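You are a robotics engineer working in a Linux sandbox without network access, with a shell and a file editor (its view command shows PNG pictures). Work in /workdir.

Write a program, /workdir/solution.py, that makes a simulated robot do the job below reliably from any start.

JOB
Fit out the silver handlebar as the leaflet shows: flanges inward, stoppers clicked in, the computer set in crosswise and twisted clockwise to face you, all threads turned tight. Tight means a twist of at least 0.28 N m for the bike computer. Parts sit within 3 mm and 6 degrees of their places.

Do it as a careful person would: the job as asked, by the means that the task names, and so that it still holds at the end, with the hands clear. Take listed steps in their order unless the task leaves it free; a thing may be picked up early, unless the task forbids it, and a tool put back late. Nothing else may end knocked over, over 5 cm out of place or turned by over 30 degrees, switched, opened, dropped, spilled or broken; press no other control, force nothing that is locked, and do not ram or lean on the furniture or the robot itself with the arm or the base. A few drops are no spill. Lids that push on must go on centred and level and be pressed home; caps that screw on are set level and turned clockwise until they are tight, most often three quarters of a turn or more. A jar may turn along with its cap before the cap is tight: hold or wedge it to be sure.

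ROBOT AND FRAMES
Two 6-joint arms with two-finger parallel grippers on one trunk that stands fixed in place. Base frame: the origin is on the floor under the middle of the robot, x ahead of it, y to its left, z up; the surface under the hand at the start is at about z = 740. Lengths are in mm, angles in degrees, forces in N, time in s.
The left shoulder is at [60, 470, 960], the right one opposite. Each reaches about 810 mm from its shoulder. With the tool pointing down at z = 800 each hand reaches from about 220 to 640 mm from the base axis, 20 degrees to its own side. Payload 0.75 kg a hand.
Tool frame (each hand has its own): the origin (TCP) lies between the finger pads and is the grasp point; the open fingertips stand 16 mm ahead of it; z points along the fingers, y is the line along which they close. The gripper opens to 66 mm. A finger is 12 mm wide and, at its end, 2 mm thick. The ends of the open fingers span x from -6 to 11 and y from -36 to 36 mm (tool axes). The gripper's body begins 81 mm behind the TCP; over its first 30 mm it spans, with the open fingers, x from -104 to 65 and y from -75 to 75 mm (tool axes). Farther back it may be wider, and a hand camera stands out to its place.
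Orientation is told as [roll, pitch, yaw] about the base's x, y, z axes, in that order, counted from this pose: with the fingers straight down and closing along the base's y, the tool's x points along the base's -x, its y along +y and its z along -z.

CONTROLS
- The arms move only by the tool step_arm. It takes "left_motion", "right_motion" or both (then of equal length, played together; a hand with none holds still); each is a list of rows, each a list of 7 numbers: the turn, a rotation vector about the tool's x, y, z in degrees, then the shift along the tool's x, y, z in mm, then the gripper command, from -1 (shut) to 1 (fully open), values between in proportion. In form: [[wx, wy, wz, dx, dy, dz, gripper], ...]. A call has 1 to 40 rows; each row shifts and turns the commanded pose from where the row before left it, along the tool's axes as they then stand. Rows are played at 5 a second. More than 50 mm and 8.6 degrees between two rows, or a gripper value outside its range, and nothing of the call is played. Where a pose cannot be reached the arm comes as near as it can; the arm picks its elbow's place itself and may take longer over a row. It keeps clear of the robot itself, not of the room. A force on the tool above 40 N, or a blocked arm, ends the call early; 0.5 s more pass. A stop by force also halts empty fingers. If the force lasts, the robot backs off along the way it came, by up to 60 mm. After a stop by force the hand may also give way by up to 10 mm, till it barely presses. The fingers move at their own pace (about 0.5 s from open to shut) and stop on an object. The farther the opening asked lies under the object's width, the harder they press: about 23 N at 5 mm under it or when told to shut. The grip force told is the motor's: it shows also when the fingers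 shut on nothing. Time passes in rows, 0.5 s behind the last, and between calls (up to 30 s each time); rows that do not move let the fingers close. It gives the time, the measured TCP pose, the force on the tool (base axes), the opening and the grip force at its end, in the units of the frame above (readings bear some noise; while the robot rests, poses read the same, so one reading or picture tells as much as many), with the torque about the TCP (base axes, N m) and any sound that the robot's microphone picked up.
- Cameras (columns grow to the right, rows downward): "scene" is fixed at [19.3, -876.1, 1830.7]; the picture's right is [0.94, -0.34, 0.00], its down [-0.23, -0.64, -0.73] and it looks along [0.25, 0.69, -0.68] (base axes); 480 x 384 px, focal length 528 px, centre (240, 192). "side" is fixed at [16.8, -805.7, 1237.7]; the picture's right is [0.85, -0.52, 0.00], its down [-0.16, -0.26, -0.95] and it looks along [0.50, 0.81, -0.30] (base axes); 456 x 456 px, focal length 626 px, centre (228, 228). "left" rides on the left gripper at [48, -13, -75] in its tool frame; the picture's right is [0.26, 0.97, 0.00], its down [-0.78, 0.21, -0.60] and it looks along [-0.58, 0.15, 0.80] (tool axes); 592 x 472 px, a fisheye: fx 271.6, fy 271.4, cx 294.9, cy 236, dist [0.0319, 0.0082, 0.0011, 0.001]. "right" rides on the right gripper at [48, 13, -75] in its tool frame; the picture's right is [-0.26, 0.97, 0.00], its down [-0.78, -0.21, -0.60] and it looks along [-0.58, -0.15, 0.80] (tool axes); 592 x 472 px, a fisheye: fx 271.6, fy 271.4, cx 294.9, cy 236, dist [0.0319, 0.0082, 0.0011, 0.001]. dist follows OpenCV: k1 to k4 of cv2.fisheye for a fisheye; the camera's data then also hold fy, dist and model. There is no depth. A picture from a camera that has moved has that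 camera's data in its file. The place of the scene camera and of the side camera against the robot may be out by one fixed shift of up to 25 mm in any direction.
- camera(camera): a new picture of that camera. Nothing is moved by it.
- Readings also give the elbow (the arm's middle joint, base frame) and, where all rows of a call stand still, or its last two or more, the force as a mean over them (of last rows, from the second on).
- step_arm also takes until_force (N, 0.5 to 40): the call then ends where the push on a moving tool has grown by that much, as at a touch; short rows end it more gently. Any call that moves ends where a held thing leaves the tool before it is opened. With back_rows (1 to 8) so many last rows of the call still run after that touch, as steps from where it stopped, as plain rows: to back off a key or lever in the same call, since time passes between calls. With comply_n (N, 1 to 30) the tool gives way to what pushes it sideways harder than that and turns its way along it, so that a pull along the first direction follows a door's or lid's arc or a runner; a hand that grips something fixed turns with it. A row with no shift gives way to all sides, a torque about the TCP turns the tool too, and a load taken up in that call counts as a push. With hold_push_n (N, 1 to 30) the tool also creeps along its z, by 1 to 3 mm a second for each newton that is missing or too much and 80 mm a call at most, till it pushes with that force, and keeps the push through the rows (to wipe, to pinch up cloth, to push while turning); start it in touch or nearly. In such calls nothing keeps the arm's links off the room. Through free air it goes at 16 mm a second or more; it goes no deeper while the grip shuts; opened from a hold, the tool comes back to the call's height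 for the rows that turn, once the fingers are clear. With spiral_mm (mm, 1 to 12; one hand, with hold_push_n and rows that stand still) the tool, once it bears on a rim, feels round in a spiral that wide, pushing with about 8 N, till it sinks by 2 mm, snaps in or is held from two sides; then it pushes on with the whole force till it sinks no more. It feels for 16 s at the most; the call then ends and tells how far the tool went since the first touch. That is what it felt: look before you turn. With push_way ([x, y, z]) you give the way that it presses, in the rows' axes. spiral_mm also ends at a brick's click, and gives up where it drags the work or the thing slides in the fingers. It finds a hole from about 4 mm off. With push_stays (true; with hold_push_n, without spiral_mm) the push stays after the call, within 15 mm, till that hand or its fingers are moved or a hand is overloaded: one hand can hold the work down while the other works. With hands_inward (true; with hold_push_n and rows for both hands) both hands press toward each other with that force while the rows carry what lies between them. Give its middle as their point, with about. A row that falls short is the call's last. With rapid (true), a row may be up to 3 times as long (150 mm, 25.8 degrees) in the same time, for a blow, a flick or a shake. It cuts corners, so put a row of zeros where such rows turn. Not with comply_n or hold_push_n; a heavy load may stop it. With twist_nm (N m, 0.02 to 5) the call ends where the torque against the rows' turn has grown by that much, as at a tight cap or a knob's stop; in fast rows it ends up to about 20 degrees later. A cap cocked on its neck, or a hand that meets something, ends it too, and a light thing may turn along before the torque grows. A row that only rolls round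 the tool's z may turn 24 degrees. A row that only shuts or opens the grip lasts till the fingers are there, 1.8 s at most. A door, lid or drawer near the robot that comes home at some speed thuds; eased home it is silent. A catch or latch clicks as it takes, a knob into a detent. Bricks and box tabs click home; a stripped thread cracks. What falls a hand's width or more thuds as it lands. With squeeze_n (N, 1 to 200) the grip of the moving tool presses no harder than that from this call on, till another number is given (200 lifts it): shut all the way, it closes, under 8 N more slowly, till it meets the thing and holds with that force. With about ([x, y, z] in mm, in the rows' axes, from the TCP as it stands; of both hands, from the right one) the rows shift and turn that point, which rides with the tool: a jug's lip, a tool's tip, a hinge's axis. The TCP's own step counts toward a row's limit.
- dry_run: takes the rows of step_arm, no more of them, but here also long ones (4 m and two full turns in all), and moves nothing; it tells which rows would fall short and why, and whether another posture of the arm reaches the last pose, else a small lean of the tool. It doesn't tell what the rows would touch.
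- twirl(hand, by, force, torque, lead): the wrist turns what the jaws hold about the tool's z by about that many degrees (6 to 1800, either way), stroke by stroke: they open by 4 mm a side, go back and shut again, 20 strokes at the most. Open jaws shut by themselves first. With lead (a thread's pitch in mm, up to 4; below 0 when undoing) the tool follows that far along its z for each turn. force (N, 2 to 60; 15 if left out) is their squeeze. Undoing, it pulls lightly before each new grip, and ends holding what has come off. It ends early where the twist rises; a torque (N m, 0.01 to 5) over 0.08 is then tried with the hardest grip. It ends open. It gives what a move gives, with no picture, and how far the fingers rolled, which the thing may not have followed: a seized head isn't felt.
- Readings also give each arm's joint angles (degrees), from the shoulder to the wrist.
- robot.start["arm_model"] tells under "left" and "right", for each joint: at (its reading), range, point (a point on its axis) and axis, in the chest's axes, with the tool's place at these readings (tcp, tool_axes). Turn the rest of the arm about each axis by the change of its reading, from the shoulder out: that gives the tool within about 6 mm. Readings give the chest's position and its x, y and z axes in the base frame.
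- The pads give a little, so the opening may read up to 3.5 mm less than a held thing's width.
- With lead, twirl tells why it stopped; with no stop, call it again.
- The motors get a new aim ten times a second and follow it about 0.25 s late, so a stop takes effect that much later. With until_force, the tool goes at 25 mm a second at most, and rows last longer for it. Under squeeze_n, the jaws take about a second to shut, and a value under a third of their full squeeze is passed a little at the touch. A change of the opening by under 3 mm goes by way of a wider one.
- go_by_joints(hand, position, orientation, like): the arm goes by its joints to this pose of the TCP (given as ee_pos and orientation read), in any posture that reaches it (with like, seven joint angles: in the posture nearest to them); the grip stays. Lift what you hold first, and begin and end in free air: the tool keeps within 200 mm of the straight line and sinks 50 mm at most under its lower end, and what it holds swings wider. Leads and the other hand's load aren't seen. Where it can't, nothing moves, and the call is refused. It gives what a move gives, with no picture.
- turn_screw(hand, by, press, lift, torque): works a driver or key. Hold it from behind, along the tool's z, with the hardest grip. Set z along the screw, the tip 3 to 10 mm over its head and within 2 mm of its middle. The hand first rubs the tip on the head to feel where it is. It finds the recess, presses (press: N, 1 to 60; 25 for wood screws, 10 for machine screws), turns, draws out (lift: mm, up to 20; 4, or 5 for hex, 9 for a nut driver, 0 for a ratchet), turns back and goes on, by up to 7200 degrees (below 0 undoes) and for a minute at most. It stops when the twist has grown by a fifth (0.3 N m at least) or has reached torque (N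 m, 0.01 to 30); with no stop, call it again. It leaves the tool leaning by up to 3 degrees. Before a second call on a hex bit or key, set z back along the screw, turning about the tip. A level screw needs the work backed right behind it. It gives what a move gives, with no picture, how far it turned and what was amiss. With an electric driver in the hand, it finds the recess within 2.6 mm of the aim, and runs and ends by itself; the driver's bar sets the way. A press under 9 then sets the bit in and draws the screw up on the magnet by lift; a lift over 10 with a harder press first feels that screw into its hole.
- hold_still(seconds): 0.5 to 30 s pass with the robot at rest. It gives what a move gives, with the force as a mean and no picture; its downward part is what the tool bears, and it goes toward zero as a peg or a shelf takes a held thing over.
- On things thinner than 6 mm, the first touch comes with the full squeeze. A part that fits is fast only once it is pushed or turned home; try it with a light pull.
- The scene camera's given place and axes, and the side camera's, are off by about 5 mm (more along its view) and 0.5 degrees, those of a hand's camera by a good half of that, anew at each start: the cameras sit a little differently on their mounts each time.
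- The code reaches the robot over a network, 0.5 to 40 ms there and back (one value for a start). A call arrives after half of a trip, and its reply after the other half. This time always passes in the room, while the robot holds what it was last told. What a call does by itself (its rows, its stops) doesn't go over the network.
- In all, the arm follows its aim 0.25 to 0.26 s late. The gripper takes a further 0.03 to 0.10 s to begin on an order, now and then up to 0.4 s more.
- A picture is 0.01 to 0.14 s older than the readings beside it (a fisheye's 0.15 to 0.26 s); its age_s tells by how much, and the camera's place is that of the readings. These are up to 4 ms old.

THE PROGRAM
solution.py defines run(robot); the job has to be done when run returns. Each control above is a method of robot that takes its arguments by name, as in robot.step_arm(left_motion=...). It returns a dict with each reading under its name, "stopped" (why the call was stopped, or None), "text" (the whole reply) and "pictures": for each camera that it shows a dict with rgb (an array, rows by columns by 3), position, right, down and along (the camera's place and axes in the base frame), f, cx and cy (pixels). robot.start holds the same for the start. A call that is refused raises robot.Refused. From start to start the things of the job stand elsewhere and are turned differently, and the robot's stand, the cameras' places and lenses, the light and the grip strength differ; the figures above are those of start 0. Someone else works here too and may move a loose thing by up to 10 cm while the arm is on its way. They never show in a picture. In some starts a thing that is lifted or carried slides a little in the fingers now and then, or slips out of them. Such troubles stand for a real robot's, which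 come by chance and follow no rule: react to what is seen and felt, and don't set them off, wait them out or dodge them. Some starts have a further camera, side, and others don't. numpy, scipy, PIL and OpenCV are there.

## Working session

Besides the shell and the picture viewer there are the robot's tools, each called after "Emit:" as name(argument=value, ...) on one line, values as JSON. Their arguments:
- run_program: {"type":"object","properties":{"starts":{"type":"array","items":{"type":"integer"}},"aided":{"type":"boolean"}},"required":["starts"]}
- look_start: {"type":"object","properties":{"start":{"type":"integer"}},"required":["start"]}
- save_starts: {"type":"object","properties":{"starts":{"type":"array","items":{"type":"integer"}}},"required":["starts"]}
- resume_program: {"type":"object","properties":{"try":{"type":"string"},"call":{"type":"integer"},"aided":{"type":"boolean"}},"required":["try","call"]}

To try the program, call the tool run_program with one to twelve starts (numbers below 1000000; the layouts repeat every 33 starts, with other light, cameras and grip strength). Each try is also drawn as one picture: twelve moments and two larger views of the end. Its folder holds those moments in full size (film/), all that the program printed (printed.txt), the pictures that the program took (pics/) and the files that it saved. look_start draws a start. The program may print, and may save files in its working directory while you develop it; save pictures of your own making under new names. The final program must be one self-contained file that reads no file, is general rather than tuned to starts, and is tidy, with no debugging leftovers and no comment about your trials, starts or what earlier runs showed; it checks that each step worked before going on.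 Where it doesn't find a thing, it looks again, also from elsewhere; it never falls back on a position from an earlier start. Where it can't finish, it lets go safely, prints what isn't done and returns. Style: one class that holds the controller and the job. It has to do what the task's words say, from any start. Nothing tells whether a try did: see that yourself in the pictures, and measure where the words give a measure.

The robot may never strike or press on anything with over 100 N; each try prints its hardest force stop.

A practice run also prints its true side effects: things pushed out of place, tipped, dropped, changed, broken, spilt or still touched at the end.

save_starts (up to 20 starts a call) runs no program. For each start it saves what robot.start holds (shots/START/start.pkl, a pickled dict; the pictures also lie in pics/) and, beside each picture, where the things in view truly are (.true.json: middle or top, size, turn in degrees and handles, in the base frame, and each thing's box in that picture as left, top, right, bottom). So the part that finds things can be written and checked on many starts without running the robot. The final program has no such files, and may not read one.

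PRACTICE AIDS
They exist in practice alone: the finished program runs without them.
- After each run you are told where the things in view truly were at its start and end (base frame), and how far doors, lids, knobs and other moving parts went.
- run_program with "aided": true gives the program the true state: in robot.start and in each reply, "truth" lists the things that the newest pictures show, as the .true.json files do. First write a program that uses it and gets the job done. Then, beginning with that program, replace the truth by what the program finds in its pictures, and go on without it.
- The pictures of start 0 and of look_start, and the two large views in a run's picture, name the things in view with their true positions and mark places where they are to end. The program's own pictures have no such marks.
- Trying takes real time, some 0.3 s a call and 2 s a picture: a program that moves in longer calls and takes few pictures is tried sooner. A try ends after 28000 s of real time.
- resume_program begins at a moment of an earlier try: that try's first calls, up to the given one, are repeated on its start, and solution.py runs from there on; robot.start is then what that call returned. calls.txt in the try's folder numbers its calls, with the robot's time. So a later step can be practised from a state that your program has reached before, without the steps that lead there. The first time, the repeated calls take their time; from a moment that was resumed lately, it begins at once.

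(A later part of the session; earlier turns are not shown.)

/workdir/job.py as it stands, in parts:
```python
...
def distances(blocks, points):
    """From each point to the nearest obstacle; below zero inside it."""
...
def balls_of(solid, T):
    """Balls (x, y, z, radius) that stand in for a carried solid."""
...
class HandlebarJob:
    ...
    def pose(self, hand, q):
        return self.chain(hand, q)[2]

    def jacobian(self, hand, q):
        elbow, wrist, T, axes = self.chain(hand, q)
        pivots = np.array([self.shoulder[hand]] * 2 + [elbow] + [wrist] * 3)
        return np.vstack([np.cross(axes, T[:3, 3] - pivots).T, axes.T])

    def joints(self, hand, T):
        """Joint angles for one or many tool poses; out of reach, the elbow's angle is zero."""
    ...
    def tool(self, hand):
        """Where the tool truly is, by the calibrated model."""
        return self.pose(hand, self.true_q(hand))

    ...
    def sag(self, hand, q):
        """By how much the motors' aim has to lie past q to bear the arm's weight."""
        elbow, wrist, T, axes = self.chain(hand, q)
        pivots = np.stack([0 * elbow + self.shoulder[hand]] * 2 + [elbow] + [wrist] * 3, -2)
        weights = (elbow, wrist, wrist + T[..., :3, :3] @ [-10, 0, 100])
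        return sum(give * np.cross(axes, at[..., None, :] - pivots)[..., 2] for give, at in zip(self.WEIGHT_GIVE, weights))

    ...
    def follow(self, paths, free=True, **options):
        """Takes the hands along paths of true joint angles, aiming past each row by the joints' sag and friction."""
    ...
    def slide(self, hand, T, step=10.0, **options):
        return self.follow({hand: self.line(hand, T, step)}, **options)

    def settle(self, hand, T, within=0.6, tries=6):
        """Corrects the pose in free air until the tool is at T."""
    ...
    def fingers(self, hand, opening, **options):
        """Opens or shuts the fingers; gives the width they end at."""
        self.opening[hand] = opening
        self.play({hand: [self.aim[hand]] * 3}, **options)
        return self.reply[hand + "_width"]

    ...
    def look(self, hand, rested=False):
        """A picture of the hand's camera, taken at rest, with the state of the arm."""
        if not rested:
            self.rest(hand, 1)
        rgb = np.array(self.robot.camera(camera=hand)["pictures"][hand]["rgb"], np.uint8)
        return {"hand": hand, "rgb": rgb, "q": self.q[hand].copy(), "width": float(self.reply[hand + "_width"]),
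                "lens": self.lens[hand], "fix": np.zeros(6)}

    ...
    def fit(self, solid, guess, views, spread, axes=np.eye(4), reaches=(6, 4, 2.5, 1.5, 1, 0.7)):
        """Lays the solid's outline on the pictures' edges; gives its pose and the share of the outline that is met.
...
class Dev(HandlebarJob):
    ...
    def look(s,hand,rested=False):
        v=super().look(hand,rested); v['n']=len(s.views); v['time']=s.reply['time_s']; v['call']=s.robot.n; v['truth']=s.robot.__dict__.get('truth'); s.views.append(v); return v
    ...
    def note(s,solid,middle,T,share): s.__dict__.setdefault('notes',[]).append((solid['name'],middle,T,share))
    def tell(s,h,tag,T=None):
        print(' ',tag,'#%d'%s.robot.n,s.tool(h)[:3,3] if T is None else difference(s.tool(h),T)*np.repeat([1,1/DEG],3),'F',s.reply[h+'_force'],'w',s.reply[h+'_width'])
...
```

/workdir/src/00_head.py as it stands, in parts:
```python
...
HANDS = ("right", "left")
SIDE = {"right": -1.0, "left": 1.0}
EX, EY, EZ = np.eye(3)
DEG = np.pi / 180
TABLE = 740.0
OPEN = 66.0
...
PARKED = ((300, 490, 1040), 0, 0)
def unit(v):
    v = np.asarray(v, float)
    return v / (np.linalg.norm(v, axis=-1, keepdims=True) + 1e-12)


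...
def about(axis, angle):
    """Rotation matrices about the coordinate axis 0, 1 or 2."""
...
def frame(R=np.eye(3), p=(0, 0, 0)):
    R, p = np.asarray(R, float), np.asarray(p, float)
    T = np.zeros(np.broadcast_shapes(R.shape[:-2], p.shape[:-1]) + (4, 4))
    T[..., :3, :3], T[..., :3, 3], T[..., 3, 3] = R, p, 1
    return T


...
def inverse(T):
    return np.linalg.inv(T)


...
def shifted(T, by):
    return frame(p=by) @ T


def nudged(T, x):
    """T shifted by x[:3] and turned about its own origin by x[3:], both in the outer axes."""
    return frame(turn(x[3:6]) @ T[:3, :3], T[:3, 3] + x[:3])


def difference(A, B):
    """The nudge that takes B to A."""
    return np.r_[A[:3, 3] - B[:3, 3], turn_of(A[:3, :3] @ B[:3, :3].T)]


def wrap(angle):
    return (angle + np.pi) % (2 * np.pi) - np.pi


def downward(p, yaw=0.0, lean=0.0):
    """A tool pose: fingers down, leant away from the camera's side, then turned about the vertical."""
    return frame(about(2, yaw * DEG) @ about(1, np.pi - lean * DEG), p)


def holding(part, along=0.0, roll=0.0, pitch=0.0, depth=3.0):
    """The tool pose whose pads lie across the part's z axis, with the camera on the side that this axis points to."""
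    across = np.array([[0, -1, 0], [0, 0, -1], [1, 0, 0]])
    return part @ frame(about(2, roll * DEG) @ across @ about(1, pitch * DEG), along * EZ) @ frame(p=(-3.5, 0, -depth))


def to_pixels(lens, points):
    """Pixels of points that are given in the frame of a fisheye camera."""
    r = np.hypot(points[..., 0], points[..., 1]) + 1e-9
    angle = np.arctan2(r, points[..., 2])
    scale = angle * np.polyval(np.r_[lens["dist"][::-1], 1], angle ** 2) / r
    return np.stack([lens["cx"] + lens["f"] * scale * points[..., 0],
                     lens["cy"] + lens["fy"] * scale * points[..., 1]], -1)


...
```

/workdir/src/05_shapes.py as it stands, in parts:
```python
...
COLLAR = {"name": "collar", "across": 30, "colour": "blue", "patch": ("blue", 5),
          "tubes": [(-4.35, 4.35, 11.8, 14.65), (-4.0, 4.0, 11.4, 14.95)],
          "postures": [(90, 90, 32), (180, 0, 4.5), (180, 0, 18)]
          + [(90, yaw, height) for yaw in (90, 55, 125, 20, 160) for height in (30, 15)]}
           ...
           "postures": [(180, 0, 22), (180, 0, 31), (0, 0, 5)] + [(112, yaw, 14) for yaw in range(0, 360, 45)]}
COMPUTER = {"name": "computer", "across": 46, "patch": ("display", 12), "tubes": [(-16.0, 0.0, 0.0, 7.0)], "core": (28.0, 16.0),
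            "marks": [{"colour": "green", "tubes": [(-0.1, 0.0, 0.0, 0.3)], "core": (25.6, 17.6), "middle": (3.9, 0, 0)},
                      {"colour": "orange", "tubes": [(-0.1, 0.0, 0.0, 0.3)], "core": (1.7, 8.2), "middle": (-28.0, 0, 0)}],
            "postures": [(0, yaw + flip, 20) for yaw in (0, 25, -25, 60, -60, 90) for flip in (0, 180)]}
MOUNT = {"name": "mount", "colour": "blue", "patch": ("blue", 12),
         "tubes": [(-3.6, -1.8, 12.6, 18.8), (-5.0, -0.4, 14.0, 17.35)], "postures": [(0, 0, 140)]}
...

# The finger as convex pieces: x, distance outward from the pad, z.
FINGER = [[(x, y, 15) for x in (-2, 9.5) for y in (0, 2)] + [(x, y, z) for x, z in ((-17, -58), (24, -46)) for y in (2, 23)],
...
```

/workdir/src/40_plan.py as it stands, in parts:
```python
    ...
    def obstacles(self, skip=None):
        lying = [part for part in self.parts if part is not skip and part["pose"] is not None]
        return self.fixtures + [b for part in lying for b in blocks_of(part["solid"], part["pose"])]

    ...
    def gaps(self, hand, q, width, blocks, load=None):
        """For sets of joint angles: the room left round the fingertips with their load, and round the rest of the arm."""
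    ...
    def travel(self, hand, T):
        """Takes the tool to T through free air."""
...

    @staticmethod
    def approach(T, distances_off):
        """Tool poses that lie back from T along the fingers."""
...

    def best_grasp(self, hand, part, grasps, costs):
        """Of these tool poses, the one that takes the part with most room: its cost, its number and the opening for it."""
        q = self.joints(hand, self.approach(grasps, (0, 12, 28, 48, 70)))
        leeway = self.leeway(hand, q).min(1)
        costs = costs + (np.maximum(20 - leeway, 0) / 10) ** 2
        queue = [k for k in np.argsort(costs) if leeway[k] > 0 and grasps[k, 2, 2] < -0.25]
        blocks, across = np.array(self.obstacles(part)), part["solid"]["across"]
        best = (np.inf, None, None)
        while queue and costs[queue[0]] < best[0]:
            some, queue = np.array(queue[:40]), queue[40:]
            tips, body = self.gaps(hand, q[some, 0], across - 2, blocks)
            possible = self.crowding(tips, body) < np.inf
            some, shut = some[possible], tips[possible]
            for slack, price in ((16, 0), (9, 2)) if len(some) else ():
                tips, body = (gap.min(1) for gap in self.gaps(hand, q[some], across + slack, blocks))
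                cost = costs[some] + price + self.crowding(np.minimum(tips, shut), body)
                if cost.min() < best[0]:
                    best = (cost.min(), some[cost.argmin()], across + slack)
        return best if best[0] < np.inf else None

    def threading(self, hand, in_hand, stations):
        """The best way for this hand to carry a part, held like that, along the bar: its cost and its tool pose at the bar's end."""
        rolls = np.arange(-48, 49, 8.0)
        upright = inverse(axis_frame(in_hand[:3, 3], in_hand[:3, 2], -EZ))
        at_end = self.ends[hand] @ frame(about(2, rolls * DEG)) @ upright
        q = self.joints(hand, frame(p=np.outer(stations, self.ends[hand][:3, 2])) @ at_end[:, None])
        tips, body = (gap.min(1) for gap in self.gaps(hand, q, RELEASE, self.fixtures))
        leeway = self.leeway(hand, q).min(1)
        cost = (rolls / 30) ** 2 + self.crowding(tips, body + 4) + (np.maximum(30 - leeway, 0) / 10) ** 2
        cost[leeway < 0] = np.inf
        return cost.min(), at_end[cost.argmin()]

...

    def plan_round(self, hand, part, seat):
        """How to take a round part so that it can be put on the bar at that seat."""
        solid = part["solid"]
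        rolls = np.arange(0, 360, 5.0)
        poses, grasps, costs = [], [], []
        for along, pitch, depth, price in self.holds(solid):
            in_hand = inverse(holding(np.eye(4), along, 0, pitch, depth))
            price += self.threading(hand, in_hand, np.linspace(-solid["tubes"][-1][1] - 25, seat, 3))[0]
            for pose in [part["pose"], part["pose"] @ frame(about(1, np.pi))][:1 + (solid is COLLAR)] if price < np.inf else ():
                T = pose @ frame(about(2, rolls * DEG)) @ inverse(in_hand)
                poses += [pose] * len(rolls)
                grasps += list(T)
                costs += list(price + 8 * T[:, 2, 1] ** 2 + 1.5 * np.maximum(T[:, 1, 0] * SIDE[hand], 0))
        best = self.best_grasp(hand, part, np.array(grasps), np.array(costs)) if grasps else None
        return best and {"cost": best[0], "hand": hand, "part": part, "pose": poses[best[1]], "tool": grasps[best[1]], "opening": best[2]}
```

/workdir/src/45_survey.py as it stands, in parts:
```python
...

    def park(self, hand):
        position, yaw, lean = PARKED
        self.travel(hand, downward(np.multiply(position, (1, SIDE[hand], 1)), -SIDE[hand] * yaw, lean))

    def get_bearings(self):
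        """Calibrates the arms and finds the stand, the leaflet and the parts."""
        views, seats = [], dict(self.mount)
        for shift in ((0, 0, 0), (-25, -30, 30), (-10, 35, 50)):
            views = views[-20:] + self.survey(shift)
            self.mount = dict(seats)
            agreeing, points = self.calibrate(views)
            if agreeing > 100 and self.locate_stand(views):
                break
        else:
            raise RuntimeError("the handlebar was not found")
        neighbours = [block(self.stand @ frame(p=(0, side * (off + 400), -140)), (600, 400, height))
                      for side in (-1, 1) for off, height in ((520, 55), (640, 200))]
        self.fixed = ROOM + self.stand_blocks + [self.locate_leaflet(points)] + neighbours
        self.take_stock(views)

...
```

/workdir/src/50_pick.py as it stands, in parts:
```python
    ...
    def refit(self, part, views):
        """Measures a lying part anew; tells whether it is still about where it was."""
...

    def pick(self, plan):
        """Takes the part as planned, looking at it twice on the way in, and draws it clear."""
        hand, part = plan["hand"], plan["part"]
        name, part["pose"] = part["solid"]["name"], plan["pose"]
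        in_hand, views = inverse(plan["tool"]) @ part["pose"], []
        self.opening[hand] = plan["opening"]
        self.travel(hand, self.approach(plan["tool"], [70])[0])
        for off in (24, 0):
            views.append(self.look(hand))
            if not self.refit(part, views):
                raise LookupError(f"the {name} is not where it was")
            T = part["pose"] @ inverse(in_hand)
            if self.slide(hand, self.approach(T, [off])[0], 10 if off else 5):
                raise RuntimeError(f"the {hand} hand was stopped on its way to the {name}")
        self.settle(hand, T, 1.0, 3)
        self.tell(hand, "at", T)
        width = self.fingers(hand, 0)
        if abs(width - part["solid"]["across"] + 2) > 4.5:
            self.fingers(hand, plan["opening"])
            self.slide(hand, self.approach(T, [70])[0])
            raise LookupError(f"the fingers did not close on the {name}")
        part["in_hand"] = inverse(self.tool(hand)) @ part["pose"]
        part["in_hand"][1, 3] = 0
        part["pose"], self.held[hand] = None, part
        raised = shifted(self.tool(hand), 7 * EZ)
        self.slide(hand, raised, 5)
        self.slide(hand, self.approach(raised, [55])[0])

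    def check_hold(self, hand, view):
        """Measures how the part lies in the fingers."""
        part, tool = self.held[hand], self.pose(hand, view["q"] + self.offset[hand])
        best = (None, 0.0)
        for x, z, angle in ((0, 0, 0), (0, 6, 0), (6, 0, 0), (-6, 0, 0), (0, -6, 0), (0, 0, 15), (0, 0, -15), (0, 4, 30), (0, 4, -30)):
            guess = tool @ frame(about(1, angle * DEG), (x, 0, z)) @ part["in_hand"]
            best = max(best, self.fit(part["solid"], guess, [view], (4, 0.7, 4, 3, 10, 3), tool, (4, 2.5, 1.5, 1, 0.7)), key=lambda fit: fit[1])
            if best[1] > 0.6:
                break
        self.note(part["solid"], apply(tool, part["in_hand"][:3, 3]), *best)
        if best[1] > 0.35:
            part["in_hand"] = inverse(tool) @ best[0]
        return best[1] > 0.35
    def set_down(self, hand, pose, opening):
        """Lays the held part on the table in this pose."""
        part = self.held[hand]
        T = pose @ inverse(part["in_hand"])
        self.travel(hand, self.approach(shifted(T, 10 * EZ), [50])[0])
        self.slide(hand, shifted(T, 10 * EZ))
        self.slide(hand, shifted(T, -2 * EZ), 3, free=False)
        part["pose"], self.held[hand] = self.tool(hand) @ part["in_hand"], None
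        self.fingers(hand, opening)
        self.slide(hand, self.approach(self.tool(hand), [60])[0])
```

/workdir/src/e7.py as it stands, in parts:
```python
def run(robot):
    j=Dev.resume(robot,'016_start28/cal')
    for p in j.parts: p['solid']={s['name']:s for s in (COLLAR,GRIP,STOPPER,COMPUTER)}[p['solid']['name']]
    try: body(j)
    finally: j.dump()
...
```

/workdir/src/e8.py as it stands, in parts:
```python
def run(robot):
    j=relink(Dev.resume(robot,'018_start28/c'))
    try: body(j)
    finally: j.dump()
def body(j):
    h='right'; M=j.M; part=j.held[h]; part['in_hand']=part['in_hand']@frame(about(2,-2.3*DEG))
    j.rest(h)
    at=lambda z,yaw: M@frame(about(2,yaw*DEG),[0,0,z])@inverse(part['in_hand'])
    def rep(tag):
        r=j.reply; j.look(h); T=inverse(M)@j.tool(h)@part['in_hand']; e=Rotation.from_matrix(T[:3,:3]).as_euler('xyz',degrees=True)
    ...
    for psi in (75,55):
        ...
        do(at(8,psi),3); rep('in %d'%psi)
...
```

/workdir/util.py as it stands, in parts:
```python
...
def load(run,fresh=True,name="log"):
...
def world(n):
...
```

```bash
cd /workdir && python3 - <<'E'
p='src/05_shapes.py'; s=open(p).read()
s=s.replace('"tubes": [(-16.0, 0.0, 0.0, 7.0)], "core": (28.0, 16.0),','"tubes": [(-20.0, 0.0, 0.0, 7.0)], "core": (28.0, 16.0),')
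s=s.replace('''# The finger as convex''','''# How high the computer's top stands over the mount's when it is set in.
SET_IN = 16.1

# The finger as convex''')
open(p,'w').write(s)
p='src/00_head.py'; s=open(p).read()
s=s.replace('''def to_pixels(lens''','''def clasping(flip, lean, along, roll=0.0, depth=6.0):
    """The tool pose, in the computer's frame, whose pads lie on its long sides."""
    return frame(about(0, roll * DEG), (along, 0, -depth)) @ downward((0, 0, 0), flip, lean) @ frame(p=(-3.5, 0, -6))


def to_pixels(lens''')
open(p,'w').write(s)
p='src/40_plan.py'; s=open(p).read()
a=s.index('    def best_grasp'); b=s.index('    def threading')
s=s[:a]+'''    def grasp_costs(self, hand, part, tools, prices, margin=0.0):
        """What it costs to take the part with each of these tool poses, and the way in and the opening for each.

        Poses that cannot come within the margin of the best are not looked into."""
        shape = tools.shape[:-2]
        tools, prices = tools.reshape(-1, 4, 4), np.broadcast_to(prices, shape).ravel()
        costs, entries = np.full(len(tools), np.inf), np.zeros((len(tools), 4))
        queue = np.flatnonzero((tools[:, 2, 2] < -0.25) & (prices < np.inf))
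        least = prices[queue] + self.strain(hand, self.joints(hand, tools[queue]))
        queue, least = queue[np.argsort(least)], np.sort(least)
        blocks, across = np.array(self.obstacles(part)), part["solid"]["across"]
        for first in range(0, len(queue), 40):
            if least[first] >= costs.min() + margin:
                break
            some = queue[first:first + 40]
            shut, body = self.gaps(hand, self.joints(hand, tools[some]), across - 2, blocks)
            possible = self.crowding(shut, body) < np.inf
            some, shut = some[possible], shut[possible]
            for upward, slack, price in ((0, 16, 0), (0, 9, 2), (1, 16, 0.5), (1, 9, 2.5)) if len(some) else ():
                ways = upward * EZ - (1 - upward) * tools[some, :3, 2]
                q = self.joints(hand, frame(p=ways[:, None] * np.array([[0], [12], [28], [48], [70]])) @ tools[some, None])
                tips, body = (gap.min(1) for gap in self.gaps(hand, q, across + slack, blocks))
                cost = prices[some] + price + self.strain(hand, q).max(1) + self.crowding(np.minimum(tips, shut), body)
                better = cost < costs[some]
                costs[some[better]], entries[some[better]] = cost[better], np.c_[ways, np.full(len(some), across + slack)][better]
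        return costs.reshape(shape), entries.reshape(shape + (4,))

'''+s[b:]
s=s.replace('''    @staticmethod
    def crowding''','''    def strain(self, hand, q):
        """The cost of working near the arm's limits."""
        leeway = self.leeway(hand, q)
        return np.where(leeway > 0, (np.maximum(20 - leeway, 0) / 10) ** 2, np.inf)

    @staticmethod
    def crowding''')
a=s.index('    def plan_round')
s=s[:a]+'''    def grasps(self, solid, price_of):
        """Tool poses in the part's frame with their prices, for the holds to which price_of gives one."""
        if solid is COMPUTER:
            holds = [(clasping(flip, lean, along), (along / 20) ** 2) for flip in (0, 180)
                     for lean in (-40, -20, 0, 20, 32, 40, 46, 52) for along in (-24, -12, 0, 12, 24)]
            turns = np.eye(4)[None]
        else:
            holds = [(holding(np.eye(4), along, 0, pitch, depth), price) for along, pitch, depth, price in self.holds(solid)]
            turns = frame(about(2, np.arange(0, 360, 6) * DEG))
            turns = np.vstack([turns, frame(about(1, np.pi)) @ turns]) if solid is COLLAR else turns
        prices = [price + price_of(inverse(hold)) for hold, price in holds]
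        return np.vstack([turns @ hold for hold, _ in holds]), np.repeat(prices, len(turns))

    def plan_pick(self, part, uses):
        """The best way to take the part where it lies; uses holds the grasps of each hand that may take it."""
        plans = []
        for hand, (grasps, prices) in uses.items():
            tools = part["pose"] @ grasps
            costs, entries = self.grasp_costs(hand, part, tools, prices + 8 * tools[:, 2, 1] ** 2)
            plans.append({"cost": costs.min(), "hand": hand, "grasp": grasps[costs.argmin()], "entry": entries[costs.argmin()]})
        return min(plans, key=lambda plan: plan["cost"])

    def free_places(self, part):
        """Poses on clear spots of the table in which the part could lie as it does now."""
        solid, R = part["solid"], part["pose"][:3, :3]
        height = max(outer * np.hypot(*R[2, :2]) - z * R[2, 2] for *ends, _, outer in solid["tubes"] for z in ends)
        spots = np.array([(x, self.stand[1, 3] + y, TABLE + 12) for x in range(265, 520, 30) for y in range(-440, 441, 35)])
        size = np.linalg.norm(balls_of(solid, np.eye(4))[:, :3], axis=1).max()
        spots = spots[distances(self.obstacles(part)[1:], spots) > size + 18]
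        yaws = np.arange(0, 360, 15 if solid is COMPUTER else 360 if abs(R[2, 2]) > 0.9 else 45) * DEG
        return frame(p=spots[:, None] + (height - 12) * EZ) @ frame(about(2, yaws) @ R)

    def plan_relay(self, part, uses):
        """The best way to move the part to a place from which it can be taken for its use; at worst to the middle of the table."""
        places = self.free_places(part).reshape(-1, 4, 4)
        carries = []
        for hand in HANDS:
            grasps, prices = self.grasps(part["solid"], lambda in_hand: 0)
            tools = part["pose"] @ grasps
            costs, entries = self.grasp_costs(hand, part, tools, prices + 8 * tools[:, 2, 1] ** 2, 8)
            good = np.argsort(costs)[:np.isfinite(costs).sum()]
            carries += [(hand, grasps[k], costs[k], entries[k]) for k in good[np.unique(np.geomspace(1, len(good), 14).astype(int)) - 1]] if len(good) else []
        if not carries or not len(places):
            return {"cost": np.inf}
        carrying = np.array([cost + self.strain(hand, self.joints(hand, places @ grasp)) for hand, grasp, cost, _ in carries]).min(0)
        onward = 60 + np.linalg.norm(places[:, :2, 3] - (320, 0), axis=1) / 5
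        for hand, (grasps, prices) in uses.items():
            good = np.flatnonzero(prices < prices.min() + 4)
            good = good[::len(good) // 40 + 1]
            costs = self.grasp_costs(hand, part, places[:, None] @ grasps[good], prices[good] + carrying[:, None], 4)[0]
            onward = np.fmin(onward, costs.min(1, initial=np.inf) - np.nan_to_num(carrying, posinf=0))
        plans = []
        for hand, grasp, cost, entry in carries:
            costs, exits = self.grasp_costs(hand, part, places @ grasp, cost + onward)
            k = costs.argmin()
            plans.append({"cost": costs[k], "hand": hand, "grasp": grasp, "entry": entry, "place": places[k], "exit": exits[k]})
        return min(plans, key=lambda plan: plan["cost"])
'''
open(p,'w').write(s)
p='src/50_pick.py'; s=open(p).read()
a=s.index('    def pick('); b=s.index('    def check_hold')
s=s[:a]+'''    def pick(self, part, plan):
        """Takes the part as planned, looking at it twice on the way in, and draws it clear."""
        hand, way, name, views = plan["hand"], plan["entry"][:3], part["solid"]["name"], []
        self.opening[hand] = plan["entry"][3]
        self.travel(hand, shifted(part["pose"] @ plan["grasp"], 70 * way))
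        for off in (24, 0):
            views.append(self.look(hand))
            if not self.refit(part, views):
                raise LookupError(f"the {name} is not where it was")
            T = part["pose"] @ plan["grasp"]
            if self.slide(hand, shifted(T, off * way), 10 if off else 5):
                raise RuntimeError(f"the {hand} hand was stopped on its way to the {name}")
        self.settle(hand, T, 1.0, 3)
        self.tell(hand, "at", T)
        width = self.fingers(hand, 0)
        if abs(width - part["solid"]["across"] + 2) > 4.5:
            self.fingers(hand, plan["entry"][3])
            self.slide(hand, shifted(T, 70 * way))
            raise LookupError(f"the fingers did not close on the {name}")
        part["in_hand"] = inverse(plan["grasp"] @ nudged(np.eye(4), np.zeros(6))) @ np.eye(4)
        part["in_hand"][[0, 2], 3] = (inverse(self.tool(hand)) @ part["pose"])[[0, 2], 3]
        if part["solid"] is COLLAR and part["in_hand"][0, 2] < 0:
            part["in_hand"] = part["in_hand"] @ frame(about(1, np.pi))
        part["pose"], self.held[hand] = None, part
        raised = shifted(self.tool(hand), 7 * EZ)
        self.slide(hand, raised, 5)
        self.slide(hand, shifted(raised, 55 * way))

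'''+s[b:]
s=s.replace('inverse(plan["grasp"] @ nudged(np.eye(4), np.zeros(6))) @ np.eye(4)','inverse(plan["grasp"])')
a=s.index('    def set_down')
s=s[:a]+'''    def set_down(self, hand, T, way, opening):
        """Lays the held part on the table with the tool at T."""
        part = self.held[hand]
        self.travel(hand, shifted(T, 8 * EZ + 50 * way))
        self.slide(hand, shifted(T, 8 * EZ))
        self.slide(hand, shifted(T, -2 * EZ), 3, free=False)
        part["pose"], self.held[hand] = self.tool(hand) @ part["in_hand"], None
        self.fingers(hand, opening)
        self.slide(hand, shifted(self.tool(hand), 60 * way))

    def fetch(self, part, uses):
        """Takes the part in a hold that suits its use, first moving it to a better place if need be; gives the hand."""
        for _ in range(3):
            plan = self.plan_pick(part, uses)
            relay = self.plan_relay(part, uses) if plan["cost"] > 8 + min(prices.min() for _, prices in uses.values()) else plan
            if relay["cost"] + 6 >= plan["cost"]:
                break
            self.make_way(relay["hand"])
            self.pick(part, relay)
            self.set_down(relay["hand"], relay["place"] @ relay["grasp"], relay["exit"][:3], relay["exit"][3])
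        if plan["cost"] == np.inf:
            raise RuntimeError(f"no hand can get at the {part['solid']['name']}")
        self.make_way(plan["hand"])
        self.pick(part, plan)
        return plan["hand"]

'''
open(p,'w').write(s)
p='src/45_survey.py'; s=open(p).read()
a=s.index('    def park'); b=s.index('    def get_bearings')
s=s[:a]+'''    def park(self, hand):
        position, yaw, lean = PARKED
        T = downward(np.multiply(position, (1, SIDE[hand], 1)), -SIDE[hand] * yaw, lean)
        if np.linalg.norm(difference(T, self.tool(hand)) * np.repeat([1, 100], 3)) > 25:
            self.travel(hand, T)

    def make_way(self, hand):
        """Parks the other hand."""
        self.park(HANDS[1 - HANDS.index(hand)])

'''+s[b:]
open(p,'w').write(s)
E
cat > src/60_computer.py <<'E'
    # ------------------------------------------------------------------ fitting the computer

    def in_socket(self, yaw, height=0.0):
        """The computer's pose in or over the mount; at yaw 90 it lies crosswise, at 0 it faces the rider."""
        return self.socket @ frame(about(2, np.asarray(yaw) * DEG), np.multiply.outer(SET_IN + np.asarray(height), EZ))

    def bearing(self, hand):
        """The direction from this hand's shoulder to the mount."""
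        x, y, _ = self.stand[:3, 3] - self.shoulder[hand]
        return np.arctan2(y, x) / DEG

    def setting(self, hand, in_hand):
        """What it costs to set the computer in when it is held like that, and how near to crosswise the arm can lay it."""
        yaws = np.r_[91:-20:-4.0]
        q = self.joints(hand, self.in_socket(yaws[:, None], np.array([0, 28])) @ inverse(in_hand))
        cost = (91 - yaws) / 12 + 3 * (yaws < 87) + 2 * self.strain(hand, q).max(1)
        some = cost < np.inf
        if some.any():
            cost[some] += self.crowding(*(gap.min(1) for gap in self.gaps(hand, q[some], 58, self.fixtures)))
        return cost.min(), yaws[cost.argmin()]

    def view_mount(self, hand, swing=0.0):
        """A picture of the mount from above and behind."""
        self.make_way(hand)
        R = about(2, (self.bearing(hand) + swing) * DEG)
        for back in range(35, 200, 10):
            T = downward(self.socket[:3, 3] + R @ (-back, 0, 62), self.bearing(hand) + swing, 25)
            if self.leeway(hand, self.joints(hand, T)) > 8:
                break
        self.travel(hand, T)
        return self.look(hand)

    def sight_socket(self, views):
        T, share = self.fit(MOUNT, self.socket, views, (3, 3, 2, 0.5, 0.5, 0.1))
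        self.note(MOUNT, self.socket[:3, 3], T, share)
        if share > 0.5:
            self.socket = frame(self.socket[:3, :3], T[:3, 3])

    def read_computer(self, hand, yaw):
        """Looks at the computer on the mount; gives its pose and its yaw, counted near the expected one, or None."""
        views = [self.view_mount(hand)]
        best = (None, 0.0)
        for off in sorted(range(-180, 180, 12), key=abs):
            best = max(best, self.fit(COMPUTER, self.in_socket(yaw + off), views, (3, 3, 1, 3, 3, 10)), key=lambda fit: fit[1])
            if best[1] > 0.8:
                break
        self.note(COMPUTER, self.in_socket(yaw)[:3, 3], *best)
        if best[1] < 0.55:
            return None, yaw
        local = inverse(self.in_socket(yaw)) @ best[0]
        return best[0], yaw + np.arctan2(local[1, 0], local[0, 0]) / DEG

    def set_in(self, hand):
        """Lowers the held computer into the mount; gives its yaw."""
        part = self.held[hand]
        yaw = self.setting(hand, part["in_hand"])[1]
        self.travel(hand, self.in_socket(yaw, 28) @ inverse(part["in_hand"]))
        view = self.look(hand)
        self.check_hold(hand, view)
        self.sight_socket(self.socket_views + [view])
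        T = self.in_socket(yaw, 9) @ inverse(part["in_hand"])
        self.slide(hand, T, 4)
        self.settle(hand, T, 0.7, 4)
        self.tell(hand, "over", T)
        self.slide(hand, shifted(T, -16 * EZ), 2.5, free=False)
        self.tell(hand, "in", shifted(T, -9 * EZ))
        return yaw

    def sweep(self, hand, grasp, yaws):
        """The cost of each step of turning the computer through these yaws in this grasp."""
        q = self.joints(hand, self.in_socket(yaws) @ grasp)
        cost = self.strain(hand, q)
        some = cost < np.inf
        if some.any():
            cost[some] += self.crowding(*self.gaps(hand, q[some], 56, self.fixtures)) / 4
        return cost

    def twist(self, hand, yaw):
        """Turns the held computer clockwise as far as the arm can; gives the yaw and whether it is tight."""
        in_hand = self.held[hand]["in_hand"]
        yaws = np.arange(yaw, -10, -1.5)
        yaws = yaws[np.cumsum(self.sweep(hand, inverse(in_hand), yaws)) < np.inf]
        path = self.joints(hand, self.in_socket(yaws, -5) @ inverse(in_hand))
        quick = np.count_nonzero(yaws > 5)
        if quick > 2:
            self.follow({hand: path[2:quick:2]}, free=False, twist_nm=0.7)
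        twist = 0.0
        for _ in range(14):
            local = inverse(self.socket) @ self.tool(hand) @ in_hand
            yaw, twist = np.arctan2(local[1, 0], local[0, 0]) / DEG, self.reply[hand + "_wrist_torque"][2]
            print("   tw %.1f" % yaw, local[:3, 3], self.reply[hand + "_wrist_torque"], self.reply[hand + "_force"], self.reply[hand + "_width"])
            if twist > 0.7 or quick >= len(yaws):
                break
            self.follow({hand: path[quick:quick + 1]}, free=False)
            quick += 1
        return yaw, twist > 0.55

    def let_go(self, hand):
        """Releases the computer on the mount and draws the hand away."""
        self.slide(hand, shifted(self.tool(hand), 0.3 * EZ), free=False)
        self.held[hand] = None
        self.fingers(hand, OPEN)
        self.slide(hand, shifted(self.tool(hand), 28 * unit(EZ - self.tool(hand)[:3, 2])))

    def plan_tightening(self):
        """The hand and the grasp that turn the computer to its stop best, and the highest yaw at which they can take it."""
        yaws, plans = np.arange(-7, 93, 4.0), []
        for hand in HANDS:
            for lean in (30, 38, 44):
                for along in (-12, -24):
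                    for roll in (0, -12, 12, -20, 20):
                        grasp = clasping(0, lean, along, roll, 9)
                        cost = self.sweep(hand, grasp, yaws)
                        plans.append((cost[:7].max() + (roll / 15) ** 2 + (along / 30) ** 2, hand, grasp, max(yaws[:7].max(), *yaws[np.cumsum(cost > 3.5) == 0], 0)))
        return min(plans, key=lambda plan: plan[0])

    def tighten(self, part, hand, grasp, yaw):
        """Takes the computer on the mount anew and twists it."""
        self.make_way(hand)
        self.opening[hand] = OPEN
        T = self.in_socket(yaw) @ grasp
        self.travel(hand, shifted(T, 32 * unit(EZ - T[:3, 2])))
        self.slide(hand, T, 5)
        self.settle(hand, T, 1.0, 3)
        self.tell(hand, "pinch", T)
        self.fingers(hand, 0)
        part["in_hand"], self.held[hand] = inverse(grasp), part
        yaw, tight = self.twist(hand, yaw)
        self.let_go(hand)
        return yaw, tight

    def pushing(self, yaws, sense, end, heading, lean, off=0.0):
        """Tool poses whose shut fingertips lie that far off the long side that turns the computer this way, near this end."""
        side = -sense * end
        C = self.in_socket(yaws)
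        across = np.abs(C[..., :3, 1] @ about(2, heading * DEG)[:, 1])
        point = C[..., :3, 3] + 24 * end * C[..., :3, 0] + (side * (23 + off + 2 * across))[..., None] * C[..., :3, 1] - 5 * EZ
        return frame(downward((0, 0, 0), heading, lean)[:3, :3], point) @ frame(p=(2, 0, -15))

    def nudge(self, yaw, goal):
        """Turns the computer in the mount toward the goal with a fingertip, as far as one push goes; gives the hand and the yaw."""
        sense = np.sign(goal - yaw)
        yaws = np.linspace(yaw, goal, int(abs(goal - yaw) / 3) + 2)[:26]
        plans = []
        for hand in HANDS:
            for end in (-1, 1):
                for heading in self.bearing(hand) + np.arange(-45, 46, 15):
                    slant = np.abs(wrap((yaws + 90 * sense * end - heading) * DEG)) / DEG
                    for lean in (28, 36, 44) if slant[0] < 65 else ():
                        q = self.joints(hand, self.pushing(yaws, sense, end, heading, lean, np.array([[0], [8]])))
                        cost = (self.strain(hand, q) + self.crowding(*self.gaps(hand, q, 0, self.fixtures)) / 4).max(0)
                        cost = np.maximum.accumulate(np.where(slant < 65, cost + (slant / 50) ** 2, np.inf)) + np.abs(yaws - goal) / 4
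                        plans.append((cost[1:].min(), hand, (sense, end, heading, lean), yaws[:cost[1:].argmin() + 2]))
        cost, hand, how, yaws = min(plans, key=lambda plan: plan[0])
        print("  nudge", cost, hand, how, yaws[[0, -1]])
        if cost == np.inf:
            raise RuntimeError("no fingertip can reach the computer on the mount")
        self.make_way(hand)
        self.opening[hand] = 0
        T = self.pushing(yaws[0], *how, 8)
        self.travel(hand, shifted(T, 25 * unit(EZ - T[:3, 2])))
        self.slide(hand, T, 5)
        self.follow({hand: self.joints(hand, self.pushing(np.r_[yaws[0] - sense * np.array([12, 8, 4]), yaws], *how))})
        self.tell(hand, "pushed", self.pushing(yaws[-1], *how))
        T = self.pushing(yaws[-1], *how, 8)
        self.slide(hand, T, 4)
        self.slide(hand, shifted(T, 25 * unit(EZ - T[:3, 2])))
        self.opening[hand] = OPEN
        return hand, yaws[-1]

E
./build.sh e8.py; cat > t9.py <<'E'
from util import *
for n in range(33):
    j=world(n); j.offset={h:np.zeros(6) for h in HANDS}; j.socket=j.stand.copy(); j.socket[2,3]=882; t0=time.time()
    j.parts=[p for p in j.parts if p['solid'] is COMPUTER]; c=j.parts[0]; c['pose'][2,3]=760
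    uses={h:j.grasps(COMPUTER,lambda I:j.setting(h,I)[0]) for h in HANDS}
    best=min(uses[h][1].min() for h in HANDS); P=j.plan_pick(c,uses); out=''
    if P['cost']>8+best:
        R=j.plan_relay(c,uses); out='relay %.1f'%R['cost']
        if R['cost']+6<P['cost']:
            c['pose']=R['place']; P=j.plan_pick(c,uses); out+=' %s %s %.0f'%(R['hand'],R['place'][:2,3],np.arctan2(R['place'][1,0],R['place'][0,0])/DEG)
    G=P['grasp']; t=j.plan_tightening()
    print(n,j.stand[:2,3],'best %.1f'%best,out,'| %s %.1f lean %.0f x %.0f yaw %.0f'%(P['hand'],P['cost'],np.arcsin(G[0,2])/DEG,G[0,3],j.setting(P['hand'],inverse(G))[1]),'| tight %.1f %s %s %.0f'%(t[0],t[1],t[2][:3,2],t[3]),'%.0fs'%(time.time()-t0))
E
python3 t9.py
```

```text
0 [670.  85.] best 14.2 relay 14.3 left [295.  30.] -125 | left 14.2 lean 40 x -31 yaw -17 | tight 6.8 left [ 0.62 -0.27 -0.74] 17 7s
1 [570. -15.] best 2.5 relay 4.7 left [295.  70.] 103 | right 3.4 lean 46 x -14 yaw 87 | tight 2.3 right [ 0.62  0.16 -0.77] 73 7s
2 [ 620. -115.] best 7.2  | right 7.6 lean 32 x -12 yaw 43 | tight 0.3 right [ 0.62  0.   -0.79] 53 0s
3 [620.  85.] best 11.6 relay 11.6 left [295.  65.] -138 | left 11.6 lean 40 x -13 yaw -1 | tight 2.0 left [ 0.62 -0.16 -0.77] 25 7s
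4 [620.  35.] best 12.9 relay inf | right inf lean -40 x -17 yaw 91 | tight 6.2 left [ 0.62 -0.27 -0.74] 17 0s
5 [620. -15.] best 8.0 relay 8.5 left [295. 105.] 105 | right 8.5 lean 46 x -14 yaw 59 | tight inf right [ 0.5   0.   -0.87] 17 2s
6 [570. -15.] best 2.5 relay 3.4 right [ 295. -175.] 116 | right 3.4 lean 46 x -14 yaw 87 | tight 2.3 right [ 0.62  0.16 -0.77] 73 7s
7 [620.  35.] best 12.9  | right 15.5 lean 46 x -26 yaw 51 | tight 6.2 left [ 0.62 -0.27 -0.74] 17 0s
8 [620. -65.] best 5.8  | right 10.6 lean 40 x -1 yaw 55 | tight 2.2 right [ 0.62  0.16 -0.77] 61 0s
9 [620. -65.] best 6.1  | right 6.7 lean 46 x -14 yaw 63 | tight 2.2 right [ 0.62  0.16 -0.77] 61 0s
10 [570. -15.] best 2.5 relay 3.5 right [ 415. -455.] 106 | right 3.4 lean 46 x -14 yaw 87 | tight 2.3 right [ 0.62  0.16 -0.77] 73 6s
11 [ 670. -115.] best 7.6 relay 7.6 right [ 295. -205.] 100 | right 7.6 lean 40 x -19 yaw 51 | tight 2.6 right [ 0.62  0.16 -0.77] 49 11s
12 [670. -65.] best 9.9 relay 9.9 right [ 295. -435.] 86 | right 9.9 lean 40 x -31 yaw 47 | tight inf right [ 0.5   0.   -0.87] 17 8s
13 [ 570. -115.] best 5.4 relay inf | right inf lean -40 x -17 yaw 91 | tight 0.2 right [ 0.5   0.   -0.87] 81 0s
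14 [620.  35.] best 12.9 relay inf | right inf lean -40 x -17 yaw 91 | tight 6.2 left [ 0.62 -0.27 -0.74] 17 0s
15 [570. -15.] best 5.6 relay inf | right inf lean -40 x -17 yaw 91 | tight 2.3 right [ 0.62  0.16 -0.77] 65 0s
16 [620. -65.] best 6.1 relay 6.1 left [295.  20.] 111 | right 6.1 lean 40 x -19 yaw 63 | tight 2.2 right [ 0.62  0.16 -0.77] 61 14s
17 [570. -15.] best 3.5  | right 4.3 lean 46 x -26 yaw 87 | tight 2.3 right [ 0.62  0.16 -0.77] 73 0s
18 [670. -65.] best 9.9  | right 15.6 lean 40 x -19 yaw 43 | tight inf right [ 0.5   0.   -0.87] 17 0s
19 [620. -15.] best 8.0  | right 8.6 lean 46 x -14 yaw 59 | tight inf right [ 0.5   0.   -0.87] 17 0s
20 [620. -15.] best 8.0 relay 8.0 right [ 295. -140.] 103 | right 8.0 lean 46 x -14 yaw 59 | tight inf right [ 0.5   0.   -0.87] 17 5s
21 [620. -15.] best 8.0 relay 8.0 left [295.  35.] 103 | right 8.0 lean 46 x -14 yaw 59 | tight inf right [ 0.5   0.   -0.87] 17 4s
22 [ 670. -115.] best 7.6 relay 7.6 right [ 265. -555.] -131 | right 7.6 lean 40 x -19 yaw 51 | tight 2.6 right [ 0.62  0.16 -0.77] 49 17s
23 [620.  35.] best 12.9  | right 14.5 lean 46 x -26 yaw 51 | tight 6.2 left [ 0.62 -0.27 -0.74] 17 0s
24 [ 570. -115.] best 0.7 relay 0.7 right [ 295. -135.] 115 | right 0.7 lean 32 x -0 yaw 87 | tight 0.2 right [ 0.5   0.   -0.87] 89 7s
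25 [620. -15.] best 8.0  | right 8.1 lean 46 x -14 yaw 59 | tight inf right [ 0.5   0.   -0.87] 17 0s
26 [620.  35.] best 12.9  | left 15.2 lean 40 x -13 yaw -17 | tight 6.2 left [ 0.62 -0.27 -0.74] 17 0s
27 [620. -15.] best 8.0 relay 8.3 right [ 295. -210.] 131 | right 8.0 lean 46 x -14 yaw 59 | tight inf right [ 0.5   0.   -0.87] 17 10s
28 [570. -15.] best 4.8 relay 5.0 right [ 505. -455.] 70 | right 4.9 lean 46 x -14 yaw 75 | tight 2.3 right [ 0.62  0.16 -0.77] 69 8s
29 [620.  35.] best 12.9  | right 20.5 lean 46 x -26 yaw 51 | tight 6.2 left [ 0.62 -0.27 -0.74] 17 0s
30 [570. -15.] best 2.7  | right 3.9 lean 46 x -14 yaw 87 | tight 2.3 right [ 0.62  0.16 -0.77] 73 0s
31 [ 620. -115.] best 5.5  | right 6.3 lean 40 x -19 yaw 67 | tight 0.3 right [ 0.62  0.   -0.79] 77 0s
32 [620. -15.] best 8.0 relay 8.3 left [295.  70.] 108 | right 8.2 lean 46 x -14 yaw 59 | tight inf right [ 0.5   0.   -0.87] 17 7s
```

```bash
cd /workdir && cat > t9.py <<'E'
from util import *
for run in ('016_start26','016_start22','018_start28'):
  j=load(run,False)
  for h in HANDS:
    X=[];Y=[]
    for r,aim,q in j.hist:
        if r['stopped']: continue
        J=j.jacobian(h,q[h]); w=np.r_[np.array(r[h+'_force'])/1000,r[h+'_wrist_torque']]
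        X.append(-J.T@w); Y.append((aim[h]-q[h]-j.sag(h,q[h]))/DEG)
    X=np.array(X);Y=np.array(Y); out=[]
    for k in range(6):
        w=np.ones(len(X))
        for _ in range(10):
            A=np.c_[X[:,k],np.ones(len(X))]; c=np.linalg.lstsq(A*w[:,None],Y[:,k]*w,rcond=None)[0]; e=Y[:,k]-A@c; w=1/np.sqrt(1+(e/.1)**2)
        out.append('%.2f(%.2f|%.2f)'%(c[0],np.median(np.abs(e)),np.abs(X[:,k]).max()))
    print(run,h,*out)
E
python3 t9.py
```

```text
016_start26 right 0.42(0.10|4.70) 0.33(0.25|3.47) 0.38(0.10|4.03) 0.25(0.07|2.49) 0.02(0.05|4.29) 3.77(0.11|0.39)
016_start26 left 0.23(0.11|5.99) 0.42(0.13|3.10) 0.23(0.07|4.21) 0.13(0.05|1.89) 0.02(0.05|2.71) 2.65(0.14|0.22)
016_start22 right 0.23(0.28|2.37) -0.36(0.30|1.83) 0.34(0.24|2.37) 0.47(0.18|0.81) 0.01(0.15|1.63) 6.01(0.18|0.11)
016_start22 left 0.02(0.06|0.66) -0.16(0.10|1.01) 0.32(0.07|1.87) 0.08(0.02|0.31) -0.08(0.03|1.28) 2.84(0.07|0.11)
018_start28 right 0.16(0.18|1.87) 0.22(0.44|6.81) 0.40(0.23|3.32) 0.92(0.19|0.80) -0.02(0.16|3.29) 1.74(0.20|1.09)
018_start28 left -0.04(0.03|0.51) 0.13(0.08|0.97) 0.25(0.04|1.49) -0.03(0.01|0.34) -0.07(0.03|1.11) 1.17(0.05|0.07)
```

```bash
cd /workdir && cat > t9.py <<'E'
from util import *
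for run in ('016_start26','016_start28','018_start28'):
  j=load(run,False)
  for h in HANDS:
    for n,(r,aim,q) in enumerate(j.hist):
        if np.linalg.norm(r[h+'_force'])<17 and abs(r[h+'_wrist_torque'][2])<1: continue
        if n and np.allclose(aim[h],j.hist[n-1][1][h]): continue
        J=j.jacobian(h,q[h]); w=np.r_[np.array(r[h+'_force'])/1000,r[h+'_wrist_torque']]
        d=difference(j.pose(h,aim[h]-j.sag(h,q[h])),j.pose(h,q[h]))*np.repeat([1,1/DEG],3)
        print(h[0],'tau',-J.T@w,'lag',(aim[h]-q[h]-j.sag(h,q[h]))/DEG,'d',d.round(1),r[h+'_force'])
E
python3 t9.py | head -30
```

```text
r tau [ 2.45  1.9  -4.03  0.87 -4.29  0.29] lag [ 1.04  0.4  -0.33  0.49 -1.91  0.01] d [ 0.5 14.  -1.7  1.4 -1.3  1.1] [-16.4, -15.3, 7.0]
r tau [ 2.16  0.95 -3.57  0.94 -3.17  0.18] lag [ 1.6   0.63 -0.57  0.52 -1.37  0.61] d [ 1.7 16.5 -2.7  0.9 -1.1  0.8] [-13.5, -9.5, 4.7]
r tau [ 2.17  2.58 -2.4   1.34 -2.46  0.17] lag [ 2.16  0.69 -0.78  0.68 -1.14  0.94] d [ 2.6 16.8 -2.   0.  -0.1  0.4] [-14.7, -9.3, 8.4]
r tau [ 4.7   3.47 -3.88  2.49 -3.58  0.25] lag [ 3.87  0.96 -1.27  1.65 -1.81  0.92] d [ 3.8 31.4 -0.7  0.5 -0.7  1.1] [-22.0, -17.5, 12.1]
l tau [-2.79  1.11 -4.21 -1.55 -2.71 -0.18] lag [-1.34  0.54 -0.59 -0.81 -0.96 -0.35] d [  1.1 -13.   -0.2  -0.7  -0.6  -0.2] [-15.3, 12.9, 5.4]
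l tau [-5.99  3.1  -1.19 -1.89 -2.46 -0.22] lag [-4.22  0.58 -0.46 -1.94 -1.42 -0.75] d [  4.  -33.1  -1.2  -0.5   0.1  -1.6] [-15.0, 16.4, 9.7]
r tau [ 1.84  1.26 -5.56  0.85 -4.67  0.28] lag [ 1.37  0.58 -0.71  0.66 -1.57  0.51] d [ 1.  16.  -1.6  1.4 -1.2  0.6] [-18.8, -14.8, 7.0]
r tau [ 1.54  1.29 -3.68  0.56 -3.11  0.12] lag [ 1.51  0.89 -1.23  0.67 -0.97  0.32] d [ 2.4 16.7 -1.5  1.1 -0.9  0.9] [-13.3, -9.8, 5.7]
r tau [ 4.46  2.19 -3.69  2.49 -2.48  0.23] lag [ 3.86  0.84 -0.96  2.12 -1.29  0.36] d [ 4.  29.8  0.4  1.1 -0.9  1.5] [-17.3, -16.0, 9.8]
r tau [ 0.37  5.27 -1.23 -0.06 -3.94 -0.04] lag [-0.25 -0.59  1.05 -0.2  -0.33 -2.2 ] d [-2.4 -2.8  0.5  0.4 -1.   1.4] [-14.5, -4.3, 16.8]
l tau [-2.14  0.3  -5.66 -0.43 -3.97 -0.19] lag [-1.23  0.44 -0.71 -0.16 -1.11 -0.65] d [  0.  -13.8   0.4  -1.1  -1.   -0.7] [-15.5, 14.7, 4.5]
r tau [-0.03  4.05 -0.72 -0.04 -1.17 -0.  ] lag [ 0.24  1.58 -0.47 -0.05  0.18  0.5 ] d [ -1.9   1.7 -15.4  -0.6   1.1  -0.1] [-11.4, -10.3, 7.9]
r tau [0.79 1.56 0.68 0.68 0.74 1.09] lag [ 0.41  3.36 -4.66  1.37  2.77  0.5 ] d [ -7.2   1.  -15.4   0.7   1.6  -1.8] [1.8, -3.0, 2.7]
```

```bash
cd /workdir && grep -h -A22 "flanged grip" runs/01[0-4]_start13/printed.txt | cut -c1-170 | head -70; grep -n "grip" -A6 runs/016_start2[26]/printed.txt | cut -c1-210 | grep -v gap
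```

```text
flanged grip [ 337.63 -327.24  771.58] [0.07 1.   0.01] 0.87030554 ([339.0, -326.0, 772.0], 177.0, 90)
at #129 [ 0.54  0.2  -0.13 -0.09 -0.07  0.28] F [ 1.18  1.8  -0.26] w 46.0
shut #130 [ 0.64 -0.2  -0.24 -0.09 -0.07  0.28] F [ 0.74  3.71 -0.91] w 28.9
inhand [-21.26   0.68   2.77] [ 1. -0.  0.] -> [-21.03   0.23   2.64] [ 1.   -0.    0.01] 0.9430894
MARK g call 134 t 161.2
pre #137 [ -2.58   0.61 -62.52   0.06   0.18  -0.36] F [-3.02 -0.3  -0.99] w 28.0
try #139 [ -2.23  -0.16 -57.05   0.58  -0.92  -0.37] F [-3.39  2.3  -5.47] w 28.0
spiral #142 [-0.32 -1.19 -4.86 -0.19  0.68  0.45] F [ 3.82 -1.9  -5.73] w 27.5
s=0 #144 [-0.4  -1.59  3.15  0.02  0.58  0.73] F [ 7.33  1.1  -5.8 ] w 27.5
s=25 #145 [-0.45 -1.52 28.01 -0.16  0.58  1.09] F [ 9.84  3.7  -5.87] w 27.5
s=50 #146 [-0.18 -1.36 55.06 -0.23  0.57  0.84] F [ 6.09  0.3  -4.26] w 27.5
s=75 #147 [-0.56 -1.55 67.32  0.58  0.46  1.22] F [ 13.2    5.4  -11.15] w 27.5
s=87 #148 [-0.66 -1.62 67.69  1.47 -0.05  2.02] F [ 17.32   5.8  -18.83] w 27.4
([471.0, -407.0, 865.0], 175.0, 90)
open #151 [-1.36 -1.62 67.67  1.47 -0.05  1.92] F [-2.26  0.    1.45] w 42.5
([471.0, -407.0, 865.0], 174.0, 90)
MARK g1 call 154 t 195.5
lock collar [ 342.47 -233.27  770.33] [0.06 1.   0.02] 0.96049196 ([344.0, -232.0, 772.0], 177.0, 90)
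at #167 [ 0.14  0.31  0.85 -0.2   0.19 -0.15] F [-1.35  1.59  0.91] w 45.5
shut #168 [ 1.05 -1.15 -0.83 -0.2   0.1  -0.15] F [-0.52  0.78  1.25] w 26.3
inhand [4.32 1.06 1.87] [1. 0. 0.] -> [ 3.03  0.3  -1.54] [ 1.    0.   -0.01] 1.0
MARK c call 172 t 213.3
pre #175 [ -1.16   1.02 -10.05  -0.23   0.08  -0.37] F [-1.52  1.6  -0.14] w 26.3
runs/016_start26/printed.txt:10:right grip cost 33.3 46 [  1.   -0.   -0.  -16.5   0.   10. ]
runs/016_start26/printed.txt-11-  at #88 [-0.37  1.09  0.59  0.2  -0.07  0.37] F [-3.5, -3.1, 1.2] w 46.1
runs/016_start26/printed.txt-12-  pre #97 [-0.07 -0.06 -0.22  0.17 -0.11 -0.23] F [-4.2, -0.6, 0.2] w 29.2
runs/016_start26/printed.txt-13-  STOPPED 100 stopped in row 3 (right hand): it sank and bears again, or is held from two sides; the commanded pose is now the measured one
runs/016_start26/printed.txt-14-  spiral #100 [ 0.79 14.22  3.58 -1.87 -0.03 -1.28] F [1.4, -0.4, 0.3] w 29.2
runs/016_start26/printed.txt-15-  home -0.3 #101 [ 0.62 -0.18 -2.27 -0.79  1.21 -0.34] F [-11.2, -9.6, -0.2] w 29.8
--
runs/016_start26/printed.txt:39:left grip cost 16.4 46 [ 1.  -0.  -0.   3.5 -0.  10. ]
runs/016_start26/printed.txt-40-  at #209 [-0.55 -0.04 -0.59 -0.18  0.19 -0.01] F [-2.3, 0.2, -1.1] w 45.5
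runs/016_start26/printed.txt-41-  pre #218 [-0.1  -0.7   0.33  0.18  0.07 -0.17] F [0.8, 0.6, -0.7] w 29.7
runs/016_start26/printed.txt-42-  STOPPED 221 stopped in row 3 (left hand): it sank and bears again, or is held from two sides; the commanded pose is now the measured one
runs/016_start26/printed.txt-43-  spiral #221 [  3.12 -17.84   1.8    0.73   0.84  -0.45] F [3.1, -1.8, 2.1] w 29.7
runs/016_start26/printed.txt-44-  home 0.2 #222 [-0.49 -0.38 -0.89  0.69  0.95  1.4 ] F [-9.0, 4.8, 1.3] w 29.7
```

```bash
cd /workdir && cat > t9.py <<'E'
from util import *
for n in (5,12):
  j=world(n); j.offset={h:np.zeros(6) for h in HANDS}; j.socket=j.stand.copy(); j.socket[2,3]=881
  for lean in (38,42,46):
    for along in (-24,-28):
      for roll,depth in ((0,5),(-8,5),(-12,7),(-18,8),(-25,9)):
        G=clasping(0,lean,along,roll,depth); q=j.joints('right',j.in_socket(np.array([-5,5,15.]))@G)
        tips,body=j.gaps('right',q,52,j.fixtures)
        if q[0,2]>0.1: print(n,lean,along,roll,G[1,2].round(2),(q[:,2]/DEG).round(),tips.round(1),body.round(1))
E
python3 t9.py
```

```text
(no output)
```

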